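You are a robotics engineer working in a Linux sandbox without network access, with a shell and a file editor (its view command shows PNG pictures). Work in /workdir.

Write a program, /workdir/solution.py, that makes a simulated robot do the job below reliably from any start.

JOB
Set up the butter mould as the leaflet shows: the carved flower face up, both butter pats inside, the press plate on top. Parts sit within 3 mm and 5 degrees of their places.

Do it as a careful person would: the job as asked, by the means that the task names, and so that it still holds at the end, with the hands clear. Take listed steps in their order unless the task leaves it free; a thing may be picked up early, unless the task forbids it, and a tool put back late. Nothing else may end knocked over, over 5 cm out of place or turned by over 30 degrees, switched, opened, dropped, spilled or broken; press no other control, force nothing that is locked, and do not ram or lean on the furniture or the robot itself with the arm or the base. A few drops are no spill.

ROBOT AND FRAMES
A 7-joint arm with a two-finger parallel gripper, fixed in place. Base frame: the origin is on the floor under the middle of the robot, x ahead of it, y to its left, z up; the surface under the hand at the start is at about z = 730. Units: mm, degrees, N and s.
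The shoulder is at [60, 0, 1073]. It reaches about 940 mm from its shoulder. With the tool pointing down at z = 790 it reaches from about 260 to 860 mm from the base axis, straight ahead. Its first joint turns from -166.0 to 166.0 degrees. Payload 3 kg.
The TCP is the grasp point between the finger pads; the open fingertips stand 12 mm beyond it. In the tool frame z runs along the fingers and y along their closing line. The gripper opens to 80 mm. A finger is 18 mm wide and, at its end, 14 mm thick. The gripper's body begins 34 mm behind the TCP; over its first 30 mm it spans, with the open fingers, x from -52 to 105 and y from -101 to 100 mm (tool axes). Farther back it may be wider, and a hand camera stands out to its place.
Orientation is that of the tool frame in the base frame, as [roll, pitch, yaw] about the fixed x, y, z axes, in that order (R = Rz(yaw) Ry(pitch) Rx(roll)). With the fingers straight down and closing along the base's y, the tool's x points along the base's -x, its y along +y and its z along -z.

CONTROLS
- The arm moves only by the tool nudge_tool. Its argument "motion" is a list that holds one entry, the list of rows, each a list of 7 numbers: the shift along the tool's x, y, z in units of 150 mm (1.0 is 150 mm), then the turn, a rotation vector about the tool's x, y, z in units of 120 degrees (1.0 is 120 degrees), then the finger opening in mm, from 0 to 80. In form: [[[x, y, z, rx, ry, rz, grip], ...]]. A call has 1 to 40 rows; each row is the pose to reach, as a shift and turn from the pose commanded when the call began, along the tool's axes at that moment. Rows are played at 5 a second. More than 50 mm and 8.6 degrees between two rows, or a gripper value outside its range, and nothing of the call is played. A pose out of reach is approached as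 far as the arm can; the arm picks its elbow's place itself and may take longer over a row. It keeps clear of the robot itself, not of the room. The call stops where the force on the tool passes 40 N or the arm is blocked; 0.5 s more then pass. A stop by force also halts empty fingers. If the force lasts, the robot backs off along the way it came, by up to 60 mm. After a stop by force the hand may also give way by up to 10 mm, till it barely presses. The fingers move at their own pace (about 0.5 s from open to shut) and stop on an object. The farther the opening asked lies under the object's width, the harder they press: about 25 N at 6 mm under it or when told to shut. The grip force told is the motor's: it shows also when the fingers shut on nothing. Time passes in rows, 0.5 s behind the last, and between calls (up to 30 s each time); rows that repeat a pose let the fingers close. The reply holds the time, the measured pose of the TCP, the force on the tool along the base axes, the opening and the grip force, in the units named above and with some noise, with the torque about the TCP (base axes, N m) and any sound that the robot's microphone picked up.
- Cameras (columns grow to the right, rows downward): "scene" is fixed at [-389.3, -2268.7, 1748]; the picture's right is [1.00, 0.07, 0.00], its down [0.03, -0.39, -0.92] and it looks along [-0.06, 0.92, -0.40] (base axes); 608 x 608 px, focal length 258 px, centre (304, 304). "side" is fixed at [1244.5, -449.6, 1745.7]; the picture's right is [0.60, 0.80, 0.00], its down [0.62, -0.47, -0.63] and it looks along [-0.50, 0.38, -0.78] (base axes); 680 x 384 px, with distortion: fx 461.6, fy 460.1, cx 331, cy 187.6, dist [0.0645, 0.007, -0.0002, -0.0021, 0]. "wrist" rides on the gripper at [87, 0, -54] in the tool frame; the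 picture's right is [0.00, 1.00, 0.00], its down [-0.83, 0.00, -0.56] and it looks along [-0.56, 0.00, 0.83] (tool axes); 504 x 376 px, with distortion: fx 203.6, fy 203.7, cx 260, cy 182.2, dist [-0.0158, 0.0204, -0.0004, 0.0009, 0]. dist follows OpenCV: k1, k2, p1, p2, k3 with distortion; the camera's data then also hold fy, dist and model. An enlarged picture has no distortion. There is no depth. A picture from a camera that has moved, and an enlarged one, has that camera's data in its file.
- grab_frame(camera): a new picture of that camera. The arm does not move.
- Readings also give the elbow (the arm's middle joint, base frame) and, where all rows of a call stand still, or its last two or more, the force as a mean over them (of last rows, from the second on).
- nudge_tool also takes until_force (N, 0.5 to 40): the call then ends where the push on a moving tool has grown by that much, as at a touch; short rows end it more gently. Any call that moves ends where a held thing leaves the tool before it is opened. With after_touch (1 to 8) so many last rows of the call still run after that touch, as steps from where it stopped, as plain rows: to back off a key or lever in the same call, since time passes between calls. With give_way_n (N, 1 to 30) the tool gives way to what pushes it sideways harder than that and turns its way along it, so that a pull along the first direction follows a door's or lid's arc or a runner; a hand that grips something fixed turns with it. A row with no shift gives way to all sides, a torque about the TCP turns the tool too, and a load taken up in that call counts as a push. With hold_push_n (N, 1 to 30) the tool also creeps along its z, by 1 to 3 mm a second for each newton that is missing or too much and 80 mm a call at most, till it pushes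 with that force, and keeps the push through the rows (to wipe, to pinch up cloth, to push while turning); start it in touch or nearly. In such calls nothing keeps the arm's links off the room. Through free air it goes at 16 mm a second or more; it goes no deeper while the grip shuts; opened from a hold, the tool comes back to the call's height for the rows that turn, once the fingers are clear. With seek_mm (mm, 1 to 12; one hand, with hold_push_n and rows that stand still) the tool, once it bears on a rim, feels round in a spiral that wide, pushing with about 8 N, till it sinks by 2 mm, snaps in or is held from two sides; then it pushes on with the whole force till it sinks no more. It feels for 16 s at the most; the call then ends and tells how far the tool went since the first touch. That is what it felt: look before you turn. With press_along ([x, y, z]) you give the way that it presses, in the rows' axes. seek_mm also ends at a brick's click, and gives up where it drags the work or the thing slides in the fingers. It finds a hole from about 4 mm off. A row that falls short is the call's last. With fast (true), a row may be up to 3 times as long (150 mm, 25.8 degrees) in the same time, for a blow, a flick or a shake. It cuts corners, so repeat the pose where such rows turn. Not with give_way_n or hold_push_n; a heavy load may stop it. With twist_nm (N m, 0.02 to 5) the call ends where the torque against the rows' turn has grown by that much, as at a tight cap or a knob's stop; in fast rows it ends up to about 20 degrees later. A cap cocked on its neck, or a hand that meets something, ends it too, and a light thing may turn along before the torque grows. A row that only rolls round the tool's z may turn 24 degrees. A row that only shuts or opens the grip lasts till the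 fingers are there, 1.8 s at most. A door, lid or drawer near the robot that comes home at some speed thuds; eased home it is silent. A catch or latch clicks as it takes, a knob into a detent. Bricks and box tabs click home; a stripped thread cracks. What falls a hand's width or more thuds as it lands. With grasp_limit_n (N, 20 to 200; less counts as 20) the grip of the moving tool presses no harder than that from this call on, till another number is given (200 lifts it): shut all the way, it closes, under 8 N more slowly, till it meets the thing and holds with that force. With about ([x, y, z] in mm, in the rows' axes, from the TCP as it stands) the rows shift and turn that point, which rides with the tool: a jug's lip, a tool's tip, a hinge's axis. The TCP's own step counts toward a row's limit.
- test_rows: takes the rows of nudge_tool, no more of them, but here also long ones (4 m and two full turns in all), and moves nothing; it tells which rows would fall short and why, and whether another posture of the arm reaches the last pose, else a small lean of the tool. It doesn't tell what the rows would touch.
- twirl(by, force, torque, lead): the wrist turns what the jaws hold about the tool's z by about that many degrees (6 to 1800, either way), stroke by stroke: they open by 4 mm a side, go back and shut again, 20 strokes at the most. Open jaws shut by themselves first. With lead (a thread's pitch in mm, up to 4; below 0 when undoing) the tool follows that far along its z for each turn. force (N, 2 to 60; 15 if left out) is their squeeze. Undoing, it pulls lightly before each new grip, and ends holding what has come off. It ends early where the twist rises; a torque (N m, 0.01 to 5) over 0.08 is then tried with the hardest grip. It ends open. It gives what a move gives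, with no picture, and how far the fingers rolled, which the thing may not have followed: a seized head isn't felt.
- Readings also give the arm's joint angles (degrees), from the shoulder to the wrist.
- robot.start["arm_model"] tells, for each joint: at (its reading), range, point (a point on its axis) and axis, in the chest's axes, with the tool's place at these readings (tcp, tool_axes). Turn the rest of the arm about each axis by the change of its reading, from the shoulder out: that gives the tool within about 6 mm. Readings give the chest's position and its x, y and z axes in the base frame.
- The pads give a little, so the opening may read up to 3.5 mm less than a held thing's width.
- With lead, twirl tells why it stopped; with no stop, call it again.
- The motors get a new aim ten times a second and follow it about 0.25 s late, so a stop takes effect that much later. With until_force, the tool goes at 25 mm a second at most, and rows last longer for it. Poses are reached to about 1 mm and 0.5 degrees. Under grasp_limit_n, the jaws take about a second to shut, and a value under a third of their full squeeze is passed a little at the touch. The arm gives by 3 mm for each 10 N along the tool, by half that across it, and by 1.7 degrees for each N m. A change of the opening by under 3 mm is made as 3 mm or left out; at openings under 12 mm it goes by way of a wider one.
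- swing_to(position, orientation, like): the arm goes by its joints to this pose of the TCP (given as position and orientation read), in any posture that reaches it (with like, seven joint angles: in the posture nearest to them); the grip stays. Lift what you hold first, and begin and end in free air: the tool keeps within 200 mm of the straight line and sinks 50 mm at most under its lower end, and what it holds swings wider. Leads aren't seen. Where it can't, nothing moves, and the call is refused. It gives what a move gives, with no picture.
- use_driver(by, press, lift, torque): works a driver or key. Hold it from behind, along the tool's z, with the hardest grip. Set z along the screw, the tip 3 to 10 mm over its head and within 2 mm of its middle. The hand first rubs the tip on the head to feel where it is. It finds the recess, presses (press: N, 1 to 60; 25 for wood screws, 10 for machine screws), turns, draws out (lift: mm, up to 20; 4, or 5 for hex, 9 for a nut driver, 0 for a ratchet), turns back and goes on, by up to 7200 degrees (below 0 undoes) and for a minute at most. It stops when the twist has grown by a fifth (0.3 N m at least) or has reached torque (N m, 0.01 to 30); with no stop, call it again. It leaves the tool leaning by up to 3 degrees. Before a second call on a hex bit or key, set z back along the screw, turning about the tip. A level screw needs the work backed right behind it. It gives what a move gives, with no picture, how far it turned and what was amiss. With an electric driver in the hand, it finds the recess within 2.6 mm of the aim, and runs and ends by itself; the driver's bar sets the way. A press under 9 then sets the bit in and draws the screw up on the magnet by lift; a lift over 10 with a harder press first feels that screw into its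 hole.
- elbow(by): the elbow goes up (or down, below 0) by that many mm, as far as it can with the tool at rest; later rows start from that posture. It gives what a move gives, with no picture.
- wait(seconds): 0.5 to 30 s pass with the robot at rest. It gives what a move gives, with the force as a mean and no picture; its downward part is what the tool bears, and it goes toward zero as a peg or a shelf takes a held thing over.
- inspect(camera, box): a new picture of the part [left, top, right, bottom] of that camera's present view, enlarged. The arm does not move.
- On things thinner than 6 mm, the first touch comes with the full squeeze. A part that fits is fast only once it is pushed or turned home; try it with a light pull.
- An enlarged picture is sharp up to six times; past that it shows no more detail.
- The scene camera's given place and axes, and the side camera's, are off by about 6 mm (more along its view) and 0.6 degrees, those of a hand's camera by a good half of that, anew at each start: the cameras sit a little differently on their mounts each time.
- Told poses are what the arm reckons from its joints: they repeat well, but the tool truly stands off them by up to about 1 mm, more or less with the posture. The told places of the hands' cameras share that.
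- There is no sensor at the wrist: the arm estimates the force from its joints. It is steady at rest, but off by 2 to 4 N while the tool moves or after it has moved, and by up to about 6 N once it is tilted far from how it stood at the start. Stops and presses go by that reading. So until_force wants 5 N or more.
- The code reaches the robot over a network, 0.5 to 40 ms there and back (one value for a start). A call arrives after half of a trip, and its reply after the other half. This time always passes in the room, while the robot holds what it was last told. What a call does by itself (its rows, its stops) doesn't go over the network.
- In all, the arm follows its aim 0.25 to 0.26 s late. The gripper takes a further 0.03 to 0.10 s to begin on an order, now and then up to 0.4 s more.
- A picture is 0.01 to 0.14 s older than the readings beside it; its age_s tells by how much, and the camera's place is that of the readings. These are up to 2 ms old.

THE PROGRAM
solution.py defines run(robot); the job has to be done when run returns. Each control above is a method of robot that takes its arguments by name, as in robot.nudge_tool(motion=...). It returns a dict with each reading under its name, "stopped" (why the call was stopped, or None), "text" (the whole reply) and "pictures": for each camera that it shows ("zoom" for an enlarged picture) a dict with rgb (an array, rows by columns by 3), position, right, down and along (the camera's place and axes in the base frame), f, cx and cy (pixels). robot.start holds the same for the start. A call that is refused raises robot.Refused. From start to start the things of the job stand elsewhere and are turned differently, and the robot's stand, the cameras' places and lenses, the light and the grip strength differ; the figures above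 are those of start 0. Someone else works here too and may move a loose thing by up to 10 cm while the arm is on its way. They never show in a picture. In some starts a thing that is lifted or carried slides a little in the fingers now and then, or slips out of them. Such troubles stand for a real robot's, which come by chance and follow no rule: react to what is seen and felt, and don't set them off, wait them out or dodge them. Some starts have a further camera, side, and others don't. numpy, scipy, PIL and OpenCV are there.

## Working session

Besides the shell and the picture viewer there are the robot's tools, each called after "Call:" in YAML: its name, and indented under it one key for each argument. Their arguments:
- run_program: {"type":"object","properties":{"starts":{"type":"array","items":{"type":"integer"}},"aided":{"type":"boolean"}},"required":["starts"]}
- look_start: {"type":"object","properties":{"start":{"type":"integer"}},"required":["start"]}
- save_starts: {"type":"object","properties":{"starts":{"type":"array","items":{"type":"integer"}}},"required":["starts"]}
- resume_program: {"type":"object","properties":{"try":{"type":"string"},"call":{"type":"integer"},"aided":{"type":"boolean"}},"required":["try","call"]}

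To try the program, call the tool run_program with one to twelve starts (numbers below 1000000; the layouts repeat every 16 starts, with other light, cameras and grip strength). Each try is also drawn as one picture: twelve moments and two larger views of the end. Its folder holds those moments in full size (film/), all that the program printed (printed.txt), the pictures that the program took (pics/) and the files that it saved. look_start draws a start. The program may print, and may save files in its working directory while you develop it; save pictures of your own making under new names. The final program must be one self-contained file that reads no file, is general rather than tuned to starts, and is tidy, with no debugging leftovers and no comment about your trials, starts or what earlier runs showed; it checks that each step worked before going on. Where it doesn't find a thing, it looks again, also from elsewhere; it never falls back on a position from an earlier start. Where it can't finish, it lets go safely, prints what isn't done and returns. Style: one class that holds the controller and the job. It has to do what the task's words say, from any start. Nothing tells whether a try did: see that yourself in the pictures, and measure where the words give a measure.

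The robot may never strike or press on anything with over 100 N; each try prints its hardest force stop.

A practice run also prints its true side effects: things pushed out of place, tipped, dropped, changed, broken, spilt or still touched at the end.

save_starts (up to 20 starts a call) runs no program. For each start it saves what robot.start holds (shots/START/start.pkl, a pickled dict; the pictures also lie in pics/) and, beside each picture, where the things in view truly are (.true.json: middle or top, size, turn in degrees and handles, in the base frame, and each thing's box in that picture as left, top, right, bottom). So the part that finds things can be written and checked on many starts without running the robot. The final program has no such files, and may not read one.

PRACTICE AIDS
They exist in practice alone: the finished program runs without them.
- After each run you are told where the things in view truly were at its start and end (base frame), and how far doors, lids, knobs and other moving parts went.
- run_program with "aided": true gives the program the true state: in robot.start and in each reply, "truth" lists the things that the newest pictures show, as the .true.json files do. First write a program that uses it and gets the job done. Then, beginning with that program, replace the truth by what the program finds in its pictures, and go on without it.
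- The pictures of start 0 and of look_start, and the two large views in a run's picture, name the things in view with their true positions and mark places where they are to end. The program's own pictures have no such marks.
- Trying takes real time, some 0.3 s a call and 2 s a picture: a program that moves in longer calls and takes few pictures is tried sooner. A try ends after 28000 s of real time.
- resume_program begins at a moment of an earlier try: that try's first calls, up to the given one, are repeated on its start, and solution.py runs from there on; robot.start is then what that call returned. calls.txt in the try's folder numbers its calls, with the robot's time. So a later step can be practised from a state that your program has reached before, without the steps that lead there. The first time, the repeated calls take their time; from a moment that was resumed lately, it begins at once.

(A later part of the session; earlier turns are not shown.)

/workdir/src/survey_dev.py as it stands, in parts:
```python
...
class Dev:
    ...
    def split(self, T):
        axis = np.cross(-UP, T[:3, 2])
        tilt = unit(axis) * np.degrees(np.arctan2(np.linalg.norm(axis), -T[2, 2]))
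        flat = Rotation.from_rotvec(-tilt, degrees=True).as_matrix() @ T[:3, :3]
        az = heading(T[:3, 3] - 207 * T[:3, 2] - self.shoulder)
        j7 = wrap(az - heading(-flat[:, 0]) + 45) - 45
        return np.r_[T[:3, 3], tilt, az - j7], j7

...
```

```bash
cd /workdir && sed -n 420,860p solution.py
```

```text
        if not hits:
            break
        hit, counts, miss, sharpness = np.hstack(hits)
        support, error, points = np.average(hit, weights=counts), np.average(miss, weights=sharpness), len(hit)
        strayed = to_step(inverse(frame) @ place @ inverse(expected) @ frame)
        step = np.linalg.solve(information + np.diag(hold), pull - hold * strayed)
        place = frame @ from_step(step) @ inverse(frame) @ place
    return Record(shape=shape, pose=place, support=support, error=error, points=points, information=information)


def fit(views, shape, expected, spread, bodies, frame=None):
    """Finds a shape near its expected pose. The spread tells how far off that may be, along and
    about the axes of the frame, which is the shape's own at its middle if none is given."""
    frame = expected @ pose(shape.middle) if frame is None else frame
    spread = np.array(spread, float)
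    places = [search(views, shape, expected, frame, spread, bodies)[0]]
    if spread.max() > 3:
        narrow = np.minimum(spread, np.maximum(spread / 4, 1))
        places = [search(views, shape, place, frame, narrow, bodies)[0] for place in (*places, expected)]
    fits = [refine(views, shape, place, expected, frame, spread, bodies) for place in places]
    return max(fits, key=lambda found: (found.support - 0.3 * found.error) * min(found.points, 50))


def seen_shift(view, body, place, bodies):
    """How far a body's outline moves in a view, in mm at the most, if the body takes another pose."""
    line = outline(view, body.shape, body.pose, body.pose, bodies)
    return np.abs(line.slope @ to_step(inverse(body.pose) @ place) / line.scale).max(initial=0)


def telling_edges(views, shape, places, bodies):
    """For each pair of poses, how much better the views bear out the edges that only the first of them has."""
    scores = np.zeros((len(places), len(places)))
    for view in views:
        lines = [outline(view, shape, place, place, bodies) for place in places]
        for (i, line), (j, other) in permutations(enumerate(lines), 2):
            if len(line.pixels) > 2:
                scale = np.maximum(line.scale, 1.3)[:, None]
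                ways = (line.pixels[:, None] - other.pixels) / scale[..., None]
                shared = (np.abs(dot(ways, line.normal[:, None])[..., 0]) < 1.5) & (np.linalg.norm(ways, axis=-1) < 4)
                shared &= np.abs(line.normal @ other.normal.T) > 0.9
                met = (edge_strength(line, 8)[1] * (np.abs(np.arange(-8, 9)) <= scale)).max(1)
                scores[i, j] += (line.weight * (met - 0.55))[~shared.any(1)].sum()
    return scores - scores.T


def fit_part(kind, views, expected, spread, bodies):
    """Fits a part near a pose. A side board is also turned the way that its notches and grooves show."""
    shape, frame = SHAPES[kind], pose(carry(expected, SHAPES[kind].middle))
    found = fit(views, shape, expected, spread, bodies, frame)
    if kind == "side":
        places = [found.pose @ turned for turned in own_turns(kind, [(axis, 180) for axis in "xyz"])]
        leads = telling_edges(views, shape, places, bodies).min(1)
        if leads[0] < -1:
            found = fit(views, shape, places[leads.argmax()], spread, bodies, frame)
    return found


def calibrate(views, sole):
    """The camera's true place on its mount and the sole's pose, from views of the sole from all round."""
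    fits = [fit([view], SOLE, sole, (6, 6, 4, 0.5, 0.5, 1.5), [], sole) for view in views]
    fits = [(view, refine([view], SOLE, found.pose, found.pose, sole, (10, 10, 10, 3, 3, 3), []))
            for view, found in zip(views, fits) if found.support > 0.5]
    if len(fits) < 4:
        return None
    wobble = np.diag(np.square([0.3, 0.3, 0.3, 0.05, 0.05, 0.05]))
    weights = [np.linalg.cholesky(np.linalg.inv(4 * np.linalg.inv(found.information + 1e-3 * np.eye(6)) + wobble)).T
               for _, found in fits]

    def misfit(steps):
        mount, back = from_step(steps[:6]), inverse(sole @ from_step(steps[6:]))
        errors = [weight @ to_step(back @ view.told @ mount @ inverse(view.camera) @ found.pose)
                  for weight, (view, found) in zip(weights, fits)]
        height = sole[2, 3] + steps[8] - TABLE_HEIGHT - BOARD_THICKNESS
        return np.concatenate([*errors, steps[:6] / [4, 4, 4, 0.4, 0.4, 0.4], steps[9:11] / 0.05, [height / 2]])

    steps = least_squares(misfit, np.zeros(12), loss="soft_l1", f_scale=2).x
    return from_step(steps[:6]), sole @ from_step(steps[6:])


# ---------------------------------------------------------------- finding things

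def find_work_board(view):
    """The best match for the blue work board in a view, and the share of it that matches."""
    cell, level = 5.0, TABLE_HEIGHT + BOARD_THICKNESS
    line = np.arange(-1200, 1200, cell)
    pixels = project(view, lattice(line, line, [level])).reshape(len(line), -1, 2)
    tint = view.tints[..., 1]
    fingers = carry(view.hand.pose, lattice([11], (-60, -56, 56, 60), range(-32, -16, 2)))
    blue = np.clip((tint - np.median(values_at(view, tint, fingers)) - 0.12) / 0.15, 0, 1).astype(np.float32)
    blue, other = sample(blue, pixels), sample(1 - blue, pixels)
    near = np.arange(-420, 421, cell)
    best = (-np.inf, None)
    for yaw in range(0, 180, 3):
        x, y, _ = np.abs(carry(turn("z", -yaw), lattice(near, near, [0]))).T.reshape(3, len(near), -1)
        kernel = np.select([(x < 125) & (y < 65), (x < 380) & (y < 140), (x < 405) & (y < 175)], [-0.5, 1, -0.6])
        score = (cv2.filter2D(blue, -1, kernel, borderType=cv2.BORDER_CONSTANT)
                 - 0.3 * cv2.filter2D(other, -1, kernel.clip(0), borderType=cv2.BORDER_CONSTANT))
        if score.max() > best[0]:
            middle = line[list(np.unravel_index(score.argmax(), score.shape))]
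            facing_away = abs(wrap(yaw + 90 - heading(middle))) < 90
            best = score.max(), shift(*middle, level) @ turn("z", yaw if facing_away else yaw - 180)
    return best[1], best[0] * cell ** 2 / (760 * 280)


def camera_pose(picture):
    axes = Rotation.from_matrix(np.array([picture["right"], picture["down"], picture["along"]]).T)
    return pose(picture["position"], axes.as_matrix())


def upward_tints(views, body, bodies):
    """The colours of a body's upward faces, for each view that shows them."""
    shape = body.shape
    points = shape.skin + 0.3 * shape.normals
    within = inside(shape.skin - 4 * shape.normals, shape.boxes + [[0.5], [-0.5]])
    points = carry(body.pose, points[within & (shape.normals @ body.pose[2, :3] > 0.6)])
    tints = [values_at(view, view.tints, points[visible(view, points, [*bodies, body])]) for view in views]
    return [some for some in tints if len(some) > 3]


def carving_agrees(views, body, bodies):
    """Whether the flower shows on the side of the plate that should carry it, and not on the other."""
    verdicts = []
    for view, (height, outward) in product(views, ((14.3, 1), (-0.3, -1))):
        points = carry(body.pose, lattice(range(-20, 21, 2), range(-20, 21, 2), [height]))
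        shown = visible(view, points, [*bodies, body])
        if shown.mean() > 0.5 and outward * unit(view.camera[:3, 3] - points[0]) @ body.pose[:3, 2] > 0.35:
            light = values_at(view, view.tints[..., 2], points[shown])
            verdicts.append(((light < np.percentile(light, 70) - 0.25).mean() > 0.08) == (outward > 0))
    return 2 * sum(verdicts) >= len(verdicts)


def grain_agrees(view, body, bodies):
    """Whether the grain of an end board runs along its width, as it should, as far as a view shows its face."""
    sight = unit(carry(inverse(body.pose), view.camera[:3, 3]) - body.shape.middle)
    across = np.arange(-27.5, 28, 0.5)
    points = carry(body.pose, body.shape.middle + lattice([5.3 * np.sign(sight[0])], across, across))
    shown = visible(view, points, bodies).reshape(len(across), -1).astype(np.float32)
    light = np.log(sample(view.image, project(view, points).reshape(*shown.shape, 2)).sum(-1) + 10)
    stripes = []
    for picture, hidden in ((light, 1 - shown), (light.T, 1 - shown.T)):
        slopes = np.ma.array(gaussian_filter1d(picture, 2, order=1), mask=cv2.dilate(hidden, np.ones((9, 9))))
        lines = np.ma.median(slopes, axis=0)[slopes.count(0) > 30].compressed()
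        stripes.append(np.median(np.abs(lines - np.median(lines))) if len(lines) > 25 else np.nan)
    return not (abs(sight[0]) > 0.5 and stripes[1] > stripes[0])


def knob_match(views, place, bodies):
    """How well the colours fit a knob on a plate at a pose, from 0 to 1."""
    points = carry(place, lattice((-7, 0, 7), (-7, 0, 7), (KNOB_HEIGHT - 4, KNOB_HEIGHT + 4)))
    tints = np.vstack([values_at(view, view.tints, points[visible(view, points, bodies)]) for view in views])
    return likeness(tints, COLOURS["knob"]).sum() / max(len(tints), 1)


def marks_agree(kind, views, body, bodies):
    """Tells the two plates apart, and the flower plate's two faces, by knob and carving."""
    if kind != "flower":
        return kind != "press" or knob_match(views, body.pose, bodies) > 0.25
    level = [body.pose @ turned for turned in own_turns(kind, NEARLY_SAME[kind]) if (body.pose @ turned)[2, 2] > 0.9]
    return carving_agrees(views, body, bodies) and all(knob_match(views, place, bodies) < 0.4 for place in level)


def colour_match(kind, views, body, bodies):
    """How well the colours at a body's place fit a kind of part, from 0 to 1."""
    return max((likeness(some, COLOURS[kind]).mean() for some in upward_tints(views, body, bodies)), default=0.0)


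def add_depth(view, bodies):
    """Notes in a view which point of the known bodies or the table each pixel should show, and its depth."""
    size, eye = view.image.shape[:2], view.camera[:3, 3]
    rays = (lattice(*map(range, size))[:, ::-1] - view.centre) / view.f @ view.camera[:3, :2].T + view.camera[:3, 2]
    rays = rays.reshape(*size, 3).astype(np.float32)
    sparse = rays[::2, ::2]
    depth = (eye[2] - TABLE_HEIGHT) / np.maximum(-sparse[..., 2], 0.05)
    for body in [*bodies, view.hand]:
        back = inverse(body.pose)
        start, ways = carry(back, eye), sparse @ back[:3, :3].T
        near = np.less(*ray_spans(start, ways, body.shape.bounds[None]))[..., 0]
        enter, leave = ray_spans(start, ways[near], body.shape.boxes)
        depth[near] = np.minimum(depth[near], np.where((enter < leave) & (enter > 0), enter, np.inf).min(1))
    view.depth = cv2.resize(depth.astype(np.float32), size[::-1], interpolation=cv2.INTER_NEAREST)
    view.points = eye + view.depth[..., None] * rays


def depth_of(view, points):
    return (points - view.camera[:3, 3]) @ view.camera[:3, 2]


def evidence(kind, view, earlier):
    """For each pixel, from -1 to 1, whether it shows a part of a kind that is not yet known.

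    That is told by colour, and by what has changed wherever an earlier view shows the same surface.
    """
    like = likeness(view.tints, COLOURS[kind])
    if kind in PALE_WOOD:
        window = np.ones([int(100 * view.f / (view.camera[2, 3] - TABLE_HEIGHT))] * 2, np.uint8)
        like *= np.clip(cv2.morphologyEx(view.tints[..., 2], cv2.MORPH_TOPHAT, window) / 0.1 - 1.4, 0, 1)
    bare = (view.points[..., 2] < TABLE_HEIGHT + BOARD_THICKNESS + 5).astype(np.uint8)
    by_colour = (1.4 * like - 0.4) * cv2.erode(bare, np.ones((7, 7), np.uint8))
    if earlier is None:
        return by_colour
    pixels = project(earlier, view.points)
    same = np.abs(sample(earlier.depth, pixels) - depth_of(earlier, view.points)) < 6
    change = np.linalg.norm(view.tints - sample(earlier.tints, pixels), axis=-1)
    change = cv2.morphologyEx(np.clip(change / 0.15 - 0.8, 0, 1), cv2.MORPH_OPEN, np.ones((3, 3), np.uint8))
    return np.where(same, 1.7 * change * likeness(view.tints, COLOURS[kind] + IN_SHADE) - 0.7, by_colour)


def marked(view, image, points):
    """An image's values at a 2-D array of points; zero where its view can't show them."""
    pixels = project(view, points)
    return sample(image, pixels) * (depth_of(view, points) < sample(view.depth, pixels) + 3)


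def coverage(shape, frames, views, maps):
    """How well a shape's silhouette covers maps of evidence, for each of many frames at its middle."""
    some = np.random.default_rng(0).choice(len(shape.skin), 100)
    turns = frames[:, :3, :3].swapaxes(1, 2)
    points, normals = (shape.skin[some] - shape.middle) @ turns + frames[:, None, :3, 3], shape.normals[some] @ turns
    facing = (dot(normals, unit(view.camera[:3, 3] - points))[..., 0].clip(0) for view in views)
    return sum((share * marked(view, image, points)).mean(1) for share, view, image in zip(facing, views, maps))


def scattered(frames, count, spread, random):
    """Each of some frames, followed by frames that are shifted and turned from it at random, count in all."""
    steps = (random.normal(size=(len(frames), count, 6)) * spread * (np.arange(count) > 0)[:, None]).reshape(-1, 6)
    frames = frames.repeat(count, 0)
    frames[:, :3, :3] = Rotation.from_rotvec(steps[:, 3:], degrees=True).as_matrix() @ frames[:, :3, :3]
    frames[:, :3, 3] += steps[:, :3]
    return frames


def leaders(frames, scores, count):
    """The frames with the best scores, but only a third of them from about one place while others are left."""
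    best = frames[np.argsort(-scores)[:1500]]
    near = np.linalg.norm(best[:, None, :3, 3] - best[:, :3, 3], axis=-1) < 45
    return best[np.argsort(np.tril(near, -1).sum(1) >= count / 3, kind="stable")[:count]]


def silhouettes(shape, views, maps, board, fallen, random):
    """For each of a few places, poses in which a shape covers maps of evidence. It is upright unless fallen."""
    corners = lattice(*shape.bounds.T) - shape.middle
    low, high = (0, 135) if fallen else (shape.middle[2] - BOARD_THICKNESS, shape.middle[2])
    middles = carry(board, random.uniform((-540, -380, low), (600, 230, high), (400, 500, 3)))
    votes = sum(marked(view, cv2.blur(image, (7, 7)), middles).clip(-0.2) for view, image in zip(views, maps))
    odds = votes.clip(1e-3).ravel() ** 2
    frames = np.array([pose(middle) for middle in random.choice(middles.reshape(-1, 3), 1000, p=odds / odds.sum())])
    freedom = np.array([1, 1, 1, 2, 2, 2] if fallen else [1, 1, 0.2, 0, 0, 2])
    frames = scattered(frames, 16, freedom * (3, 3, 3, 60, 60, 60), random)
    scores = coverage(shape, frames, views, maps)
    for count, width in ((60, 9), (60, 7), (50, 5), (40, 4), (30, 3), (20, 2), (15, 1.5)):
        frames = scattered(leaders(frames, scores, count), 50, freedom * width, random)
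        frames[:, 2, 3] = np.maximum(frames[:, 2, 3], TABLE_HEIGHT - 3 - (frames[:, 2, :3] @ corners.T).min(1))
        scores = coverage(shape, frames, views, maps)
        best = scores.reshape(count, 50).argmax(1) + 50 * np.arange(count)
        frames, scores = frames[best], scores[best]
    frames, groups = frames[scores > max(0.03, scores.max() / 4)], []
    while len(frames):
        near = np.linalg.norm(frames[:, :3, 3] - frames[0, :3, 3], axis=1) < 45
        groups.append(scattered(frames[near], 10, freedom * (4, 4, 4, 6, 6, 12), random) @ pose(-shape.middle))
        frames = frames[~near]
    return groups


def shortlist(views, shape, guesses, spread, bodies):
    """The few poses, searched for round many guessed ones, whose outlines meet the most edges."""
    for keep in (5 + len(guesses) // 15, 3):
        tried = [search(views, shape, guess, pose(carry(guess, shape.middle)), np.array(spread, float), bodies,
                        (1200, 400, 300, 200)) for guess in guesses]
        guesses = [place for place, _ in sorted(tried, key=lambda trial: -trial[1])[:keep]]
    return guesses


def best_fit(kind, views, guesses, spread, bodies):
    """The best fit of a part near some poses or their near likenesses; None if none looks like the part."""
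    found = []
    for guess, turned in product(guesses, own_turns(kind, NEARLY_SAME.get(kind, []))):
        body = fit_part(kind, views, guess @ turned, spread, bodies)
        body.colour = colour_match(kind, views, body, bodies)
        body.score = body.support + 0.3 * body.colour - 0.3 * body.error
        vacant = all(distance_between(body, other) > 9 for other in bodies)
        if vacant and body.support > 0.6 and body.points > 30 and body.colour > 0.4:
            found += [body] if marks_agree(kind, views, body, bodies) else []
    return max(found, key=lambda body: body.score, default=None)


def identify(kind, views, guesses, spread, bodies):
    """Fits a part from the most promising of many guessed poses."""
    return best_fit(kind, views, shortlist(views, SHAPES[kind], guesses, spread, bodies), np.minimum(spread, 3), bodies)


def find_shifted(views, shape, place, bodies):
    """The best fit of a large thing that may have been slid from its place."""
    steps = lattice(range(-120, 121, 30), range(-120, 121, 30), range(-30, 31, 15))
    guesses = [place @ shift(x, y) @ turn("z", yaw) for x, y, yaw in steps if np.hypot(x, y) < 130]
    fits = [fit(views, shape, guess, (4, 4, 1, 0.2, 0.2, 2), bodies)
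            for guess in shortlist(views, shape, guesses, (14, 14, 1, 0.2, 0.2, 6), bodies)]
    return max(fits, key=lambda found: found.support * min(found.points, 100))


# ---------------------------------------------------------------- the arm's reach

DOWN = np.diag([-1.0, 1.0, -1.0])
UPPER_ARM, FOREARM, FOREARM_KINK, WRIST_OFFSET, FLANGE = 326.6, 392.8, 12.1, 88.0, 207.0
FULL_STRETCH, ROLL_RANGE = 711.0, (-200.0, 114.0)


def posture(tools, shoulder):
    """How the arm stands for tool poses, with its elbow up.

    Gives the distance from shoulder to wrist, the sines of the wrist's bend in the arm's plane and out of it,
    the last joint's angle, and coordinates to move by: position, tilt, and a yaw that never jumps.
    """
    axis = tools[..., :3, 2]
    wrist = hub = tools[..., :3, 3] - FLANGE * axis - shoulder
    for _ in range(4):
        stretch, ahead = np.sqrt(dot(wrist, wrist)), unit(wrist * [1, 1, 0])
        corner = np.arccos(np.clip((FOREARM ** 2 + stretch ** 2 - UPPER_ARM ** 2) / (2 * FOREARM * stretch), -1, 1))
        climb = np.arcsin(wrist[..., 2:] / stretch) - corner - np.radians(FOREARM_KINK)
        hinge, left = np.cross(np.cos(climb) * ahead + np.sin(climb) * UP, axis), np.cross(UP, ahead)
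        bend = dot(hinge, left)
        outward = unit(np.cross(axis, hinge + np.maximum(0.15 - bend, 0) * left))
        wrist = hub - WRIST_OFFSET * outward
    roll = wrap(heading((-outward[..., None, :] @ tools[..., :3, :3])[..., 0, :] * [1, -1, 0]) + 45) - 45
    tilt = unit(np.cross(-UP, axis)) * np.degrees(np.arccos(np.clip(-axis[..., 2:], -1, 1)))
    front = heading(Rotation.from_rotvec(-tilt, degrees=True).apply(-tools[..., :3, 0]))
    yaw = heading(hub) - roll
    coordinates = np.concatenate([tools[..., :3, 3], tilt, (yaw + wrap(front - yaw))[..., None]], -1)
    return Record(coordinates=coordinates, roll=roll, stretch=np.linalg.norm(wrist, axis=-1), bend=bend[..., 0],
                  skew=np.abs(dot(axis, left))[..., 0])


def strain(tools, shoulder):
    """A cost that grows near the arm's limits and is infinite past them."""
    arm = posture(tools, shoulder)
    spare = np.array([(arm.roll - ROLL_RANGE[0]) / 30, (ROLL_RANGE[1] - arm.roll) / 30,
                      (FULL_STRETCH - arm.stretch) / 15, (arm.stretch - 230) / 50,
                      (arm.bend + np.maximum(0.3 - 3 * arm.skew, -0.1)) / 0.25])
    return np.where(spare.min(0) < 0, np.inf, 1.3 * np.maximum(1 - spare, 0).sum(0) + np.abs(arm.roll) / 300)


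def route(start, end, shoulder, stride):
    """Poses from one to another, at most a stride and a few degrees apart."""
    first, last = (posture(tool, shoulder).coordinates for tool in (start, end))
    way = last - first
    angle = np.linalg.norm(way[3:6]) + abs(way[6])
    count = int(np.ceil(max(np.linalg.norm(way[:3]) / stride, angle / min(stride / 4, 8), 1)))
    stations = np.linspace(first, last, count + 1)[1:]
    return [from_step(at[:6]) @ turn("z", at[6]) @ pose(rotation=DOWN) for at in stations]


# ---------------------------------------------------------------- free space

MAP_CORNER, MAP_SIZE = np.array([-700, -520]), (1400, 1000)


def height_map(board, bodies):
    """The height of the highest thing over each square mm on and round the work board."""
    heights = np.full(MAP_SIZE, -BOARD_THICKNESS, np.float32)
    for body in bodies:
        corners = carry(inverse(board), corners_of(body))[:, :2] - MAP_CORNER
        low, high = (np.clip(np.rint(end), 0, MAP_SIZE).astype(int) for end in (corners.min(0), corners.max(0) + 1))
        to_body, above = inverse(body.pose) @ board, 500
        starts = carry(to_body, lattice(*map(np.arange, low + MAP_CORNER, high + MAP_CORNER), [above]))
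        enter, leave = ray_spans(starts.astype(np.float32), -to_body[:3, 2].astype(np.float32),
                                 body.shape.boxes.astype(np.float32))
        patch = heights[low[0]:high[0], low[1]:high[1]]
        np.maximum(patch, np.where(enter < leave, above - enter, -np.inf).max(1).reshape(patch.shape), out=patch)
    return Record(board=board, heights=heights)


def widened(ground, margin):
    """A height map in which everything is wider by a margin."""
    disc = cv2.getStructuringElement(cv2.MORPH_ELLIPSE if margin < 10 else cv2.MORPH_RECT, (2 * margin + 1,) * 2)
    return Record(board=ground.board, heights=cv2.dilate(ground.heights, disc))


def headroom(ground, frames, points):
    """For each frame, the least height over the ground of the points that ride with it."""
    frames = (inverse(ground.board) @ frames).astype(np.float32)
    placed = frames[..., :3, :3] @ points.T.astype(np.float32) + frames[..., :3, 3:]
    x, y = (np.clip(np.rint(placed[..., k, :]) - MAP_CORNER[k], 0, MAP_SIZE[k] - 1).astype(int) for k in (0, 1))
    return (placed[..., 2, :] - ground.heights[x, y]).min(-1)


@lru_cache(maxsize=100)
def hand_points(gap, lens):
    """Points on the hand's outside, closer together on its lower end."""
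    boxes = hand_boxes(gap, lens)
    fine, coarse = surface(boxes, 9)[0], surface(boxes, 25)[0]
    return np.vstack([fine[fine[:, 2] > -60], coarse[coarse[:, 2] <= -60]])


def free_spots(ground, near, shoulder, count):
    """Some level, empty places on the work board or before it, the handiest first."""
    places = lattice(range(-330, 400, 30), range(-290, 60, 20))
    x, y = (places - MAP_CORNER).astype(int).T
    patches = [ground.heights[i - 45:i + 45, j - 45:j + 45] for i, j in zip(x, y)]
    places = carry(ground.board, np.c_[places, ground.heights[x, y]])
    crowding = widened(ground, 90).heights[x, y] + widened(ground, 160).heights[x, y]
    reach = np.linalg.norm((places - shoulder)[:, :2], axis=1)
    spots = []
    for at in np.argsort(np.linalg.norm(places - near, axis=1) + 3 * np.abs(reach - 500) + 2 * crowding):
        if len(spots) == count:
            break
        if np.ptp(patches[at]) < 1 and all(np.linalg.norm(places[at] - spot) > 90 for spot in spots):
            spots.append(places[at])
    return spots


# ---------------------------------------------------------------- grips

# The ways to hold each part: the closing line, the width there, and the middle of that width.
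HOLDS = {
    "flower": [(Y, 54, 0), (Z, 14, 7)],
    "side": [(Y, 12, 0), (Z, 76, 38)],
    "end": [(X, 10, 0), (Y, 65, 0), (Z, 66, 33)],
    "clamp": [(X, 16, 0), (Y, 12, 47), (Y, 12, -47), (Z, 28, 38)],
    "pat": [(Y, 50, 0), (X, 49, 0), (Z, 42, 21)],
    "press": [(turn("z", angle)[:3, 0], 32, 0) for angle in range(0, 180, 30)],
}
HALF_WAY = {"flower": "y", "side": "y", "clamp": "x"}
PAD = lattice(np.linspace(-7.5, 7.5, 6), [0], np.linspace(-5, 10.5, 9))


@lru_cache(maxsize=None)
def grips_for(kind, hold, up):
    """Tool poses in a part's frame for one of its holds, coming from about the given side, and their costs."""
    shape, (closing, width, middle), up = SHAPES[kind], HOLDS[kind][hold], np.array(up)
    across, top = np.cross(closing, up), (shape.bounds @ up).max()
    if kind == "press":
        places = (KNOB_HEIGHT - 1) * Z + np.outer([0, 3, -3], np.cross(closing, Z))
    else:
        sideways = np.arange(0, np.ptp(shape.bounds @ across) / 2 - 4, 7)
        places = middle * closing + shape.middle @ across * across + lattice(
            np.r_[-sideways[:0:-1], sideways], top + np.r_[7.5, 6.5, 5.5, 4.5:-12:-1.5, -12:-38:-5]) @ [across, up]
    pitches = np.arange(-60, 61, 7.5)
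    turns = Rotation.from_rotvec(pitches[:, None] * closing, degrees=True).as_matrix()
    grips = np.tile(np.eye(4), (len(places), len(pitches), 2, 1, 1))
    grips[..., :3, :3] = turns[:, None] @ [np.c_[-s * across, s * closing, -up] for s in BOTH]
    grips[..., :3, 3] = places[:, None, None]
    grips = grips.reshape(-1, 4, 4)
```

```bash
cd /workdir && sed -n 860,1400p solution.py
```

```text
    grips = grips.reshape(-1, 4, 4)
    if kind == "press":
        return grips, np.linalg.norm(grips[:, :2, 3], axis=1)
    pads = (grips[:, :3, :3] @ PAD.T + grips[:, :3, 3:]).transpose(0, 2, 1)
    core = shape.bounds + np.array([[1], [-1]]) * min(shape.bevel, 3) * (1 - np.abs(closing))
    faces = [pads + s * (width / 2 - 0.5) * closing for s in BOTH]
    cover = np.min([(inside(face, shape.boxes) & inside(face, core[None])).mean(1) for face in faces], axis=0)
    cost = 4 * (1 - cover) + np.abs(top - grips[:, :3, 3] @ up - 22) / 40
    enough = cover > (0.27 if up[2] > 0 else 0.11)
    return grips[enough], cost[enough]


def effort(tools, middle, shoulder):
    """The cost of tool poses for holding a part with the given middle: the arm's strain, the tilt and the lever."""
    tilt = np.degrees(np.arccos(np.clip(-tools[..., 2, 2], -1, 1)))
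    lever = np.linalg.norm((tools[..., :3, 3] - middle)[..., :2], axis=-1)
    arm = np.maximum(strain(tools, shoulder), strain(shift(z=70) @ tools, shoulder))
    return np.where(tilt > 62, np.inf, arm + tilt / 36 + (tilt / 50) ** 4 + lever / 50)


def with_margins(ground, least=2):
    return widened(ground, least), widened(ground, 7)


def way_out(closing):
    """The most upward direction square to a closing line."""
    return unit(UP - closing[2] * closing)


def own_ground(part, closing):
    """The height map of a part alone, as fingers meet it that come in square to one of its closing lines."""
    closing = part.pose[:3, :3] @ closing
    away = way_out(closing)
    return height_map(pose(middle_of(part) - 300 * away, np.c_[closing, np.cross(away, closing), away]), [part])


def room_for(tools, grounds, gaps, lens):
    """For each tool pose the best of some finger openings, widest first, and a cost for want of room."""
    costs = []
    for gap, price in zip(gaps, (0, 0.3, 1.2)):
        hand = hand_points(gap, lens)
        free = np.all([headroom(narrow, tools, hand) > 1.2 for narrow, _ in grounds], axis=0)
        tight = np.any([headroom(wide, tools, hand[hand[:, 2] < -10]) < 5 for _, wide in grounds], axis=0)
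        costs.append(np.where(free, price, np.inf) + tight)
    return np.array(gaps)[np.argmin(costs, axis=0)], np.min(costs, axis=0)


def best_placing(shape, grips, costs, width, targets, grounds, shoulder, lens):
    """The cheapest pair of one of some grips and one of some poses to set a part down in."""
    best = Record(cost=np.inf)
    for target in targets:
        totals = costs + effort(target @ grips, carry(target, shape.middle), shoulder)
        some = np.flatnonzero(totals < best.cost)
        if len(some):
            gaps, extra = room_for(target @ grips[some], [grounds], np.minimum([width + 12, width + 7], 80), lens)
            at = (totals[some] + extra).argmin()
            if totals[some[at]] + extra[at] < best.cost:
                best = Record(cost=totals[some[at]] + extra[at], choice=some[at], target=target, release=gaps[at])
    return best


def plan_transfer(part, targets, ground, shoulder, lens, failed_tools=()):
    """The best way to take a part from where it is to one of some target poses; None if there is none.

    The ground is the height map without the part. A board in a rack may be made to lean.
    Tool poses like those that have failed before cost more.
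    """
    best, ground, up = Record(cost=np.inf), with_margins(ground), upward_axis(part.pose)
    for (hold, (closing, width, _)), lean in product(enumerate(HOLDS[part.kind]), (0, 3, -3, 5, -5, 7, -7)):
        fitting = [target for target in targets if abs(closing @ target[2, :3]) < 0.5]
        if abs(closing @ part.pose[2, :3]) > 0.8 or not fitting or abs(lean) > (best.cost if part.racked else 0):
            continue
        top = upward_axis(part.pose * np.r_[1 - np.abs(closing), 1]) if part.kind != "press" else Z
        sides = {tuple(side) for side in (top, *map(upward_axis, fitting)) if side @ top > -0.5}
        grips, costs = map(np.concatenate, zip(*(grips_for(part.kind, hold, side) for side in sides)))
        tools = part.pose @ from_step(np.r_[0, 0, 0, lean * np.cross(closing, up)]) @ grips
        costs = costs + abs(lean) + effort(tools, middle_of(part), shoulder)
        for failed in failed_tools:
            costs += 4 * np.exp(-(np.square((tools - failed)[:, :3] / (0.4, 0.4, 0.4, 20)).sum((1, 2))))
        order, grounds = np.argsort(costs), [ground, with_margins(own_ground(part, closing), 1)]
        for batch in np.array_split(order, len(order) // 300 + 1):
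            if not costs[batch[0]] < best.cost:
                break
            gaps = np.minimum(width + 2.4 * abs(lean) + np.r_[24, 14, 8], 80)
            gaps, extra = room_for(tools[batch], grounds, gaps, lens)
            plan = best_placing(part.shape, grips[batch], costs[batch] + extra, width, fitting, ground, shoulder, lens)
            if plan.cost < best.cost:
                best, at = plan, batch[plan.choice]
                best.grip, best.tool, best.width, best.opening = grips[at], tools[at], width, gaps[plan.choice]
    return best if np.isfinite(best.cost) else None


def spare_places(part, stances, ground, shoulder, count=5):
    """Poses in which a part could stand on a few free spots."""
    level = pose(rotation=ground.board[:3, :3])
    spots = free_spots(ground, middle_of(part), shoulder, count)
    places = np.array([resting(part.shape, level @ turn("z", yaw) @ stance, spot)
                       for spot, stance, yaw in product(spots, stances, range(0, 360, 45))]).reshape(-1, 4, 4)
    return places[headroom(widened(ground, 15), places, part.shape.skin) > -1]


def with_alike(kind, places):
    return [place @ turned for place, turned in product(places, alike(kind))]


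def next_stances(part):
    """The stances that bring a part one step nearer to upright: on its end, if it can't be righted at once."""
    on_end = [turn(HALF_WAY[part.kind], angle) for angle in (90, -90) if part.kind in HALF_WAY]
    if on_end and not upright(part) and not upward_axis(on_end[0]) @ upward_axis(part.pose):
        return on_end
    return [np.eye(4)]


def handy_places(part, stances, ground, shoulder, lens):
    """Spare places for a part; if it is not upright there, only those from which it is easy to take further."""
    places, costs = spare_places(part, stances, ground, shoulder, 2), []
    for place in places:
        there = Record(kind=part.kind, shape=part.shape, pose=place, racked=False)
        if upright(there):
            return with_alike(part.kind, spare_places(part, stances, ground, shoulder))
        targets = with_alike(part.kind, spare_places(there, next_stances(there), ground, shoulder, 1))
        plan = plan_transfer(there, targets, ground, shoulder, lens)
        costs.append(plan.cost if plan else np.inf)
    return with_alike(part.kind, places[np.array(costs) < min(costs, default=0) + 1.5])


def steps_into_the_open(top, height, length, ground, shoulder, lens):
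    """Level steps, the shortest first, after which the hand has room to grip a flat part with the given top.

    None is a mere turn: friction lets fingertips turn a part only while it slides along.
    """
    steps = lattice(range(-240, 241, 20), range(-240, 241, 20), [0], [0], [0], range(-90, 91, 30))
    steps = steps[steps[:, :2].any(1)]
    steps = steps[np.argsort(np.linalg.norm(steps * [1, 1, 0, 0, 0, 3], axis=1))]
    centre = pose(top[:3, 3])
    ends = centre @ np.array([from_step(step) for step in steps]) @ inverse(centre) @ top
    grips = np.vstack([ends @ turn("z", 90) @ shift(0.15 * s * length, 0, min(height - 15, 0)) for s in BOTH])
    roomy = headroom(widened(ground, 12), grips, hand_points(80, lens)) > 0
    return steps[(roomy & (posture(grips, shoulder).stretch < FULL_STRETCH - 15)).reshape(2, -1).any(0)]


def plan_slide(part, ground, shoulder, lens, target=None):
    """How to slide a flat part with the fingertips on its top; None if there is no way.

    It goes to a target, or else into the open; a leaning part sinks flat as it goes.
    The ground is the height map without it.
    """
    sizes, middle = np.ptp(part.shape.bounds, axis=0), middle_of(part)
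    up = upward_axis(part.pose / np.r_[sizes ** 0.25, 1])
    height, (width, length) = sizes @ np.abs(up), np.sort(sizes[up == 0])
    if height > width + 2 or part.kind == "press":
        return None
    flat = shift(z=corners_of(part)[:, 2].min() + height / 2 - middle[2]) @ levelled(part.pose, middle, up)
    along, centre, opening = np.eye(3)[(sizes * (up == 0)).argmax()], pose(middle), np.clip(length - 56, 0, 70)
    top = flat @ pose(part.shape.middle + height / 2 * up, np.c_[np.cross(up, along), along, -up])
    tools = np.array([top @ turn("z", yaw) @ turn("y", pitch) @ shift(9 * np.sign(pitch), 0, -12)
                      for pitch, yaw in product((0, 15, -15), (0, 180))])
    tools = tools[np.argsort(effort(tools, middle, shoulder))]
    skin, hand, grounds = carry(part.pose, part.shape.skin), hand_points(opening, lens), with_margins(ground)
    lifts = -headroom(height_map(ground.board, [part]), tools, hand)
    if target is None:
        steps = steps_into_the_open(top, height, length, ground, shoulder, lens)
    else:
        steps = [to_step(inverse(centre) @ target @ inverse(flat) @ centre) * [1, 1, 0, 0, 0, 1]]
    for step in steps:
        distance = np.linalg.norm(step[:2])
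        shares = np.linspace(0, 1, int(max(distance / (3 if lifts.min() > 5 else 8), abs(step[5]) / 4)) + 2)
        moves = centre @ np.array([from_step(step * share) for share in shares]) @ inverse(centre)
        if target is None and headroom(grounds[0], moves[2:], skin).min(initial=0) < -4:
            continue
        for way, lift in zip(moves @ tools[:, None], lifts):
            room = headroom(grounds[target is None], way, hand) + lift * np.maximum(1 - shares * distance / 40, 0)
            if np.isfinite(strain(way, shoulder)).all() and room.min() > 2:
                return Record(way=shift(z=lift) @ way, sinking=lift, opening=opening, places=moves @ flat)
    return None


# ---------------------------------------------------------------- the job

# The leaflet's steps, each with its seats in the mould's frame.
STEPS = {
    "flower": [shift(z=30)],
    "side": [shift(0, 34, 20) @ turn("z", 180), shift(0, -34, 20)],
    "end": [shift(59 * s, 0, 30) for s in BOTH],
    "clamp": [shift(83 * s, 0, 60) for s in BOTH],
    "pat": [shift(26.5 * s, 0, 44) for s in BOTH],
    "press": [shift(z=86)],
}
NAMES = {"flower": "flower plate", "side": "side board", "end": "end board", "clamp": "clamp",
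         "pat": "butter pat", "press": "press plate"}
COVERED_BY = {"flower": "side", "side": "clamp", "end": "press", "pat": "press"}

# How far a part may seem to be from its seat, in mm and degrees. Slots hold all but the last two in place.
# Each further check of a part allows a little more, lest noise in the measuring undo what is good.
TOLERANCE = {**dict.fromkeys(STEPS, (3.2, 4.2)), "pat": (2.0, 3.6), "press": (1.9, 3.6)}
SLACK = (0.0, 0.2, 0.4, 0.6, 0.7)

# How each part finds its way in: the sway along and across the mould, then stations over the seat as (along,
# across, height, tilt about x, tilt about y). A tilted part enters with one end, which then guides the other.
ENTRIES = {
    "flower": ((1.2, 1.2), [(0, 0, 9, 0, 0), (0, 0, 3, 0, 0)]),
    "side": ((0, 1.2), [(-3, -2.5, 21, 0, 3), (-3, 0, 17.5, 0, 3), (-3, 0, 11.5, 0, 3), (1.5, 0, 10, 0, 3),
                        (1.5, 0, 6.5, 0, 0), (0, 0, 5.5, 0, 0)]),
    "end": ((1.5, 0), [(0, -1.5, 73, -6, 0), (0, -1.5, 66, -6, 0), (0, 1.2, 65, -6, 0), (0, 1.2, 60, -2, 0),
                       (0, 0, 57, 0, 0)]),
    "clamp": ((1.5, 0), [(0, 1, 42, -5, 0), (0, 1, 24, -5, 0), (0, -1, 23, -5, 0), (0, -1, 18, 0, 0),
                         (0, 0, 15, 0, 0), (0, 0, 8, 0, 0)]),
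    "pat": ((0, 0), [(0, 0, 57, 0, 0), (0, 0, 48, 0, 0)]),
    "press": ((1.5, 1.2), [(0, 0, 14, 0, 0), (0, 0, 4, 0, 0)]),
}
PAT_FALL = 26.0
RACK_SLOTS = {"side": [shift(-255, y, 2) for y in (27, 83)], "end": [shift(x, -75, 2) for x in (-262, -318)]}

# The middles of the zones that are looked at, in the work board's frame: along the board, and on the table before it.
CENTRE = (0, -35, 25)
ZONES = [(x, y, 25) for y in (-35, -240) for x in (0, -270, 270)]

# The views that the camera is calibrated with: the last joint's angle, the sight's slant and the tool's pitch.
ALL_ROUND = ((0, 45, -20), (80, 50, -25), (70, 10, 15), (-90, 50, -25), (-90, 0, 25), (-175, 15, 0))

# A fit is beyond doubt if this share of its outline lies on edges, and it overrules a likelier one by this lead.
PLAIN, LEAD = 0.78, 0.12

# Pale edges spread in a picture, so a held part seems nearer to the camera than it is. Those with play are aimed off.
AIM_OFF = {"pat": 0.6, "press": 1.7}

FIRM_SQUEEZE, SOFT_SQUEEZE = 8.0, 3.0
FIRM_PUSH, SOFT_PUSH = 8.0, 5.0
TOUCH, PATIENCE = 7.0, 20


def step_of(part):
    return list(STEPS).index(part.kind)


def way_in(kind, attempt):
    """A part's poses in its seat's frame from above the rim to just inside, with a sway that dies out.

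    Later attempts sway wider and lead with the other end in turn.
    """
    sway, stations = (np.array(values, float) for values in ENTRIES[kind])
    if attempt % 2:
        stations *= (1, -1, 1, -1, 1) if stations[:, 3].any() else (-1, 1, 1, 1, -1)
    star = np.array([(0, 0), (1, 1), (0, 0), (-1, -1), (0, 0), (1, -1), (0, 0), (-1, 1)]) * min(1 + attempt / 4, 1.8)
    top, bottom = stations[[0, -1], 2]
    heights = np.arange(top, bottom, -0.25 if sway.any() else -5)
    steps = np.array([np.interp(-heights, -stations[:, 2], column) for column in stations.T]).T
    steps[:, :2] += np.resize(star, (len(heights), 2)) * sway * np.minimum((heights - bottom) / 2.5, 1)[:, None]
    return [*(from_step(np.r_[step, 0]) for step in steps), shift(z=bottom)]


class ButterMould:
    """Holds what is known of the work place, moves the arm and does the job.

    A step that goes wrong raises RuntimeError; the job then takes stock and goes on from what it sees.
    """

    def __init__(self, robot):
        self.robot, start = robot, robot.start
        self.read(start)
        self.aim, self.opening = self.tool, 80.0
        picture = start["pictures"]["wrist"]
        self.optics = Record(f=picture["f"], centre=np.array([picture["cx"], picture["cy"]]),
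                             size=np.array(picture["rgb"].shape[1::-1]))
        self.mount, self.mount_error = inverse(self.tool) @ camera_pose(picture), np.eye(4)
        self.lens = tuple(self.mount[:3, 3])
        self.shoulder = start["chest position"] + start["arm_model"]["point"][0] @ np.array(start["chest axes"])
        self.sole_tint = np.zeros(3, np.float32)
        self.board = self.leaflet = self.sole = self.held = self.grip = self.width = None
        self.parts, self.last_seen, self.earlier, self.failed_tools = [], {}, {}, []
        self.random = np.random.default_rng(0)

    # ------------------------------------------------------------ moving

    def read(self, reply):
        self.tool = pose(reply["position"], Rotation.from_euler("xyz", reply["orientation"], degrees=True).as_matrix())
        self.gap, self.swivel = reply["finger_gap"], reply["joint angles"][2]

    def play(self, path, gaps=(), **limits):
        """Plays a short path in one call, at first with the given finger gaps. Returns whether a touch ended it."""
        rows = [[*(to_step(inverse(self.aim) @ at) / ([150] * 3 + [120] * 3)).tolist(), float(gap)]
                for at, gap in zip(path, [*gaps, *[self.opening] * len(path)])]
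        reply = self.robot.nudge_tool(motion=[rows + rows[-1:]], **limits)
        self.read(reply)
        distance, angle = apart(path[-1], self.tool)
        trust = 1 if reply["stopped"] or distance > 2.5 or angle > 1.5 else 0.3
        self.aim = path[-1] @ from_step(trust * to_step(inverse(path[-1]) @ self.tool))
        empty = self.gap < self.opening + 1 and reply["grasp_force"] < 2
        if self.held and (empty or "left the tool" in str(reply["stopped"])):
            part, self.held = self.held, None
            self.lose(part, "slipped out of the fingers")
        if reply["stopped"] and "until_force" not in limits:
            raise RuntimeError(f"the arm was stopped: {reply['stopped']}")
        if not reply["stopped"] and "hold_push_n" not in limits and (distance > 10 or angle > 4):
            raise RuntimeError("the arm fell short of a pose")
        return bool(reply["stopped"])

    def move(self, *targets, stride=35.0, **limits):
        """Goes straight from pose to pose. Returns whether a touch ended the way."""
        path = []
        for start, end in zip([self.aim, *targets], targets):
            path += route(start, end, self.shoulder, stride)
        return any(self.play(path[at:at + 20], **limits) for at in range(0, len(path), 20))

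    def feel(self, *targets, force=TOUCH):
        """Moves slowly until a touch. Returns whether there was one."""
        return self.move(*targets, stride=6, until_force=force)

    def land(self, goal):
        """Goes down to a pose at which a touch is due, and gently on a little past it."""
        if not self.feel(shift(z=min(5, self.aim[2, 3] - goal[2, 3])) @ goal):
            self.move(goal, shift(z=-4) @ goal, stride=1.5, until_force=TOUCH)

    def rise(self, height, stride=6):
        self.move(shift(z=height) @ self.aim, stride=stride)

    def set_opening(self, opening):
        self.opening = opening
        self.play([self.aim] * 4)

    def squeeze(self, opening):
        """Closes the fingers, over the last of the way in stages, so that they meet a part gently."""
        gaps = [opening + spare for spare in (16, 12, 8, 4) if opening + spare < self.gap - 3]
        self.opening = opening
        self.play([self.aim] * (len(gaps) + 4), gaps)

    def cross(self, target):
        """Goes over everything in the way to a pose, or to a safe height above it."""
        points = hand_points(round(max(self.gap, self.opening)), self.lens)
        if self.held:
            points = np.vstack([points, carry(self.grip, self.held.shape.skin)])
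        way = np.array([self.aim, *route(self.aim, target, self.shoulder, 12)])
        ground = widened(self.ground(self.held), 20)
        np.maximum(ground.heights, 54, out=ground.heights)
        safe = (way[:, 2, 3] - headroom(ground, way, points)).max() + (18 if self.held else 30)
        start, end = (shift(z=max(safe - at[2, 3], 0)) @ at for at in (self.aim, target))
        self.move(start, end, stride=25 if self.held else 40)
        if abs(self.swivel) > 20:
            self.read(self.robot.elbow(by=150))

    def travel(self, target):
        """Goes over everything in the way, and slowly down to a pose."""
        self.cross(target)
        if self.aim[2, 3] > target[2, 3] + 1.5 and self.feel(target):
            raise RuntimeError("something was in the way")

    # ------------------------------------------------------------ what is known

    def bodies(self, *left_out):
        """Everything known to stand on the table."""
        known = [self.board, self.leaflet, self.sole, *self.parts]
        return [body for body in known if body and not any(body is other for other in left_out)]

    def ground(self, *left_out):
        return height_map(self.board.pose, self.bodies(*left_out))

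    def seated(self, *kinds):
        return [part for part in self.parts if part.seat is not None and part.kind in kinds]

    def loose(self, *kinds):
        return [part for part in self.parts if part.seat is None and part.kind in kinds]

    def open_seats(self, kind):
        return [seat for seat in range(len(STEPS[kind])) if all(part.seat != seat for part in self.seated(kind))]

    def on_mould(self, part):
        points = carry(inverse(self.sole.pose) @ part.pose, part.shape.skin)
        return inside(points, box(-120, 120, -58, 58, 20, 300)[None]).any()

    def lacking(self):
        return [kind for kind, seats in STEPS.items() if sum(part.kind == kind for part in self.parts) < len(seats)]

    def forget(self, part):
        self.parts = [other for other in self.parts if other is not part]
        self.last_seen[part.kind] = part.pose

    def lose(self, part, how):
        self.forget(part)
        raise RuntimeError(f"the {NAMES[part.kind]} {how}")

    def seat_pose(self, part, seat):
        """A seat's pose, turned the way that is nearest to how a part lies."""
        quarters = own_turns(part.kind, NEARLY_SAME["pat"] if part.kind == "pat" else [])
        places = [self.sole.pose @ STEPS[part.kind][seat] @ half @ quarter
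                  for half, quarter in product(alike(part.kind), quarters)]
        return min(places, key=lambda place: apart(place, part.pose)[1])

    def misfit(self, part, seat):
        """How far a part is from a seat, in mm and degrees. Height counts less: views from above tell it poorly."""
        place = self.seat_pose(part, seat)
        way = middle_of(part) - carry(place, part.shape.middle)
        return np.array([np.linalg.norm(way * (1, 1, 0.6)), apart(place, part.pose)[1]])

    def note_seat(self, part):
        """Counts a part as seated if it lies within the tolerance of a seat that is open to it."""
        slack, part.seat = SLACK[min(part.checks, len(SLACK) - 1)], None
        for seat in self.open_seats(part.kind):
            if (self.misfit(part, seat) - slack <= TOLERANCE[part.kind]).all():
                part.seat, part.pose = seat, self.seat_pose(part, seat)

    # ------------------------------------------------------------ seeing

    def view_of(self, picture):
        """A wrist picture made ready for fitting."""
        rgb, told = picture["rgb"].astype(np.float32), camera_pose(picture)
        red, green, blue = np.log(cv2.GaussianBlur(rgb, (0, 0), 1.2) + 4).transpose(2, 0, 1)
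        hand = hand_boxes(self.gap, self.lens)[:-1] + [[-1.0], [1.0]]
        return Record(told=told, camera=told @ self.mount_error, f=picture["f"],
                      centre=np.array([picture["cx"], picture["cy"]]) - 0.5, image=cv2.GaussianBlur(rgb, (0, 0), 0.9),
                      tints=np.dstack([red + blue - 2 * green, blue - red, green]) - self.sole_tint,
                      hand=Record(pose=self.tool, shape=Record(boxes=hand, bounds=bounds_of(hand))))

    def look(self, *bodies, points=()):
        """A view from where the hand is, enlarged to hold just the given bodies and points."""
        points, size = [*points, *(corner for body in bodies for corner in corners_of(body))], self.optics.size
        middle, half = size / 2, size / 2
        if points:
            self.optics.camera = self.tool @ self.mount @ self.mount_error
            pixels = np.clip(project(self.optics, points), 0, size)
            half = size / 2 * np.clip(((np.ptp(pixels, axis=0) + 40) / size).max(), 0.25, 1)
            middle = np.clip((pixels.min(0) + pixels.max(0)) / 2, half, size - half)
        frame = np.rint(np.r_[middle - half, middle + half]).astype(int).tolist()
        return self.view_of(self.robot.inspect(camera="wrist", box=frame)["pictures"]["zoom"])

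    def sight(self, point, roll, slant):
        """The direction in which a point is seen at a slant, from a side given by the last joint's angle."""
        return carry(turn("yz", (-slant, heading(point - self.shoulder) - roll)), -UP)

    def face(self, point, roll, distance, slant, pitch=0):
        """Brings the camera to look at a point."""
        yaw, sight = turn("z", heading(point - self.shoulder) - roll), self.sight(point, roll, slant)
        tool = pose(point - distance * sight) @ yaw @ pose(rotation=DOWN) @ turn("y", pitch) @ inverse(pose(self.lens))
        ground, points = widened(self.ground(), 25), hand_points(80, self.lens)
        np.maximum(ground.heights, 80, out=ground.heights)
        for _ in range(60):
            stretch = posture(tool, self.shoulder).stretch
            if not 260 < stretch < FULL_STRETCH - 25:
                tool = pose(np.sign(400 - stretch) * 10 * unit((tool[:3, 3] - self.shoulder) * [1, 1, 0])) @ tool
            elif headroom(ground, tool, points) < 30:
                tool = shift(z=10) @ tool
        self.opening = 80.0
        self.cross(tool)
        self.move(tool)

    def find_mould(self):
        """Finds the work board and the sole, and with the sole the camera's true place on the hand."""
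        for bearing in (None, 0, 45, -45, 0):
            if bearing is None:
                view = self.view_of(self.robot.start["pictures"]["wrist"])
            else:
                lookout = turn("z", bearing) @ pose((400, 0, TABLE_HEIGHT + 380), DOWN)
                self.move(shift(z=lookout[2, 3] - self.aim[2, 3]) @ self.aim, lookout)
                view = self.look()
            board, match = find_work_board(view)
            if match < 0.08:
                continue
            self.board = Record(shape=WORK_BOARD, pose=board)
            self.leaflet = Record(shape=LEAFLET_ZONE, pose=board @ LEAFLET_PLACE)
            self.face(board[:3, 3], 0, 400, 25)
            views = [self.look()]
            board = find_work_board(views[0])[0]
            sole = fit(views, SOLE, board @ shift(y=-10), (15, 15, 3, 0.5, 0.5, 3), [])
            if sole.support < 0.6:
                sole = find_shifted(views, SOLE, board, [])
            if sole.support < 0.6:
                continue
            for roll, slant, pitch in ALL_ROUND:
                self.face(carry(sole.pose, 30 * UP), roll, 260, slant, pitch)
                views.append(self.look(sole))
            result = calibrate(views[1:], sole.pose)
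            if result:
                self.mount_error, sole.pose = result
                for view in views:
                    view.camera = view.told @ self.mount_error
                board = shift(z=sole.pose[2, 3] - board[2, 3]) @ board
                self.sole, self.board = sole, fit(views, WORK_BOARD, board, (8, 8, 0.05, 0.01, 0.01, 2), [sole])
                self.sole_tint = np.median(np.vstack(upward_tints(views, sole, [])), axis=0)
                return views
        raise RuntimeError("the mould's sole was not found")

    def find_leaflet(self, views):
        """Narrows the room kept for the leaflet to where it stands, if the views show that."""
        guesses = [self.board.pose @ shift(x) for x in range(-80, 121, 40)]
        fits = [fit(views, LEAFLET, guess @ LEAFLET_PLACE, (15, 8, 0.5, 0.3, 0.3, 2), self.bodies(self.leaflet),
                    guess @ pose(LEAFLET_PLACE[:3, 3])) for guess in guesses]
        found = max(fits, key=lambda found: found.support)
        if found.support > 0.75 and found.points > 100:
            self.leaflet = found

    def see_mould(self, views, far=False):
        """Follows the sole, and all that sits on it, to where the views show it. Returns whether they do.

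        Several views are each brought in line with the sole itself, from which the parts' places are measured.
        """
        mould, back = [self.sole, *self.seated(*STEPS)], inverse(self.sole.pose)
        shape = joined([body.shape for body in mould], [back @ body.pose for body in mould])
        others = self.bodies(*mould)
        flat = self.board.pose @ from_step(to_step(inverse(self.board.pose) @ self.sole.pose) * [1, 1, 0, 0, 0, 1])
        for spread in ((1, 1, 0.5, 0.1, 0.1, 0.4), (6, 6, 0.5, 0.1, 0.1, 3)):
            found = fit(views, shape, flat, spread, others, flat)
            if found.support > 0.7:
                break
        if far and found.support < 0.65:
            found = find_shifted(views, shape, flat, others)
        if found.support < 0.6:
            return False
        for body in mould:
            body.pose = found.pose @ back @ body.pose
        for view in views if len(views) > 1 else []:
            seen = fit([view], SOLE, found.pose, (1, 1, 1, 0.2, 0.2, 0.2), self.bodies(self.sole))
            if seen.support > 0.65:
                view.camera = found.pose @ inverse(seen.pose) @ view.camera
        return True

    def level(self, part, views):
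        """Lays a part's pose flat on what it stands on, if the views agree with that."""
        flat = levelled(part.pose, middle_of(part))
        foot, middle = corners_of(Record(shape=part.shape, pose=flat))[:, 2].min(), middle_of(part)
        if part.racked:
            lack = (self.board.pose @ RACK_SLOTS[part.kind][0])[2, 3] - foot
        else:
            lack = middle[2] - headroom(self.ground(part), np.eye(4), middle[None]) - foot
        if apart(flat, part.pose)[1] < 4.5 and -4 < lack < 7:
            spread = (2, 2, 0.3, 0.2, 0.2, 2) if part.racked else (2, 2, 0.03, 0.03, 0.03, 2)
            found = fit(views, part.shape, shift(z=lack) @ flat, spread, self.bodies(part), pose(middle))
            if found.support > part.support - (0.25 if lack > 0 else 0.1):
                part.pose = found.pose

    def confirm(self, part, views, spread):
        """Fits a known part anew. Returns whether it is still there, or None if the views don't show it."""
        others = self.bodies(part)
        found = fit_part(part.kind, views, part.pose, spread, others)
        if found.points < 20:
            return None
        plain = found.support > PLAIN and found.points > 60
        if found.support < 0.6 or not plain and colour_match(part.kind, views, found, others) < 0.25:
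            return False
        if part.kind == "flower" and not carving_agrees(views, found, others):
            return False
        part.pose, part.support = found.pose, found.support
        return True
```

```bash
cd /workdir && python3 - <<'E'
import glob,cv2,numpy as np
f=sorted(glob.glob('runs/047_start5017/pics/*_zoom.png'),key=lambda x:int(x.split('/')[-1].split('_')[0]))[:20]
ims=[cv2.putText(cv2.resize(cv2.imread(x),(320,240)),x.split('/')[-1][:3],(4,18),0,0.6,(0,255,255),2) for x in f]
cv2.imwrite('tmp/sheet5017.png',np.vstack([np.hstack(ims[i:i+4]) for i in range(0,20,4)]))
E
```

```text
(no output)
```

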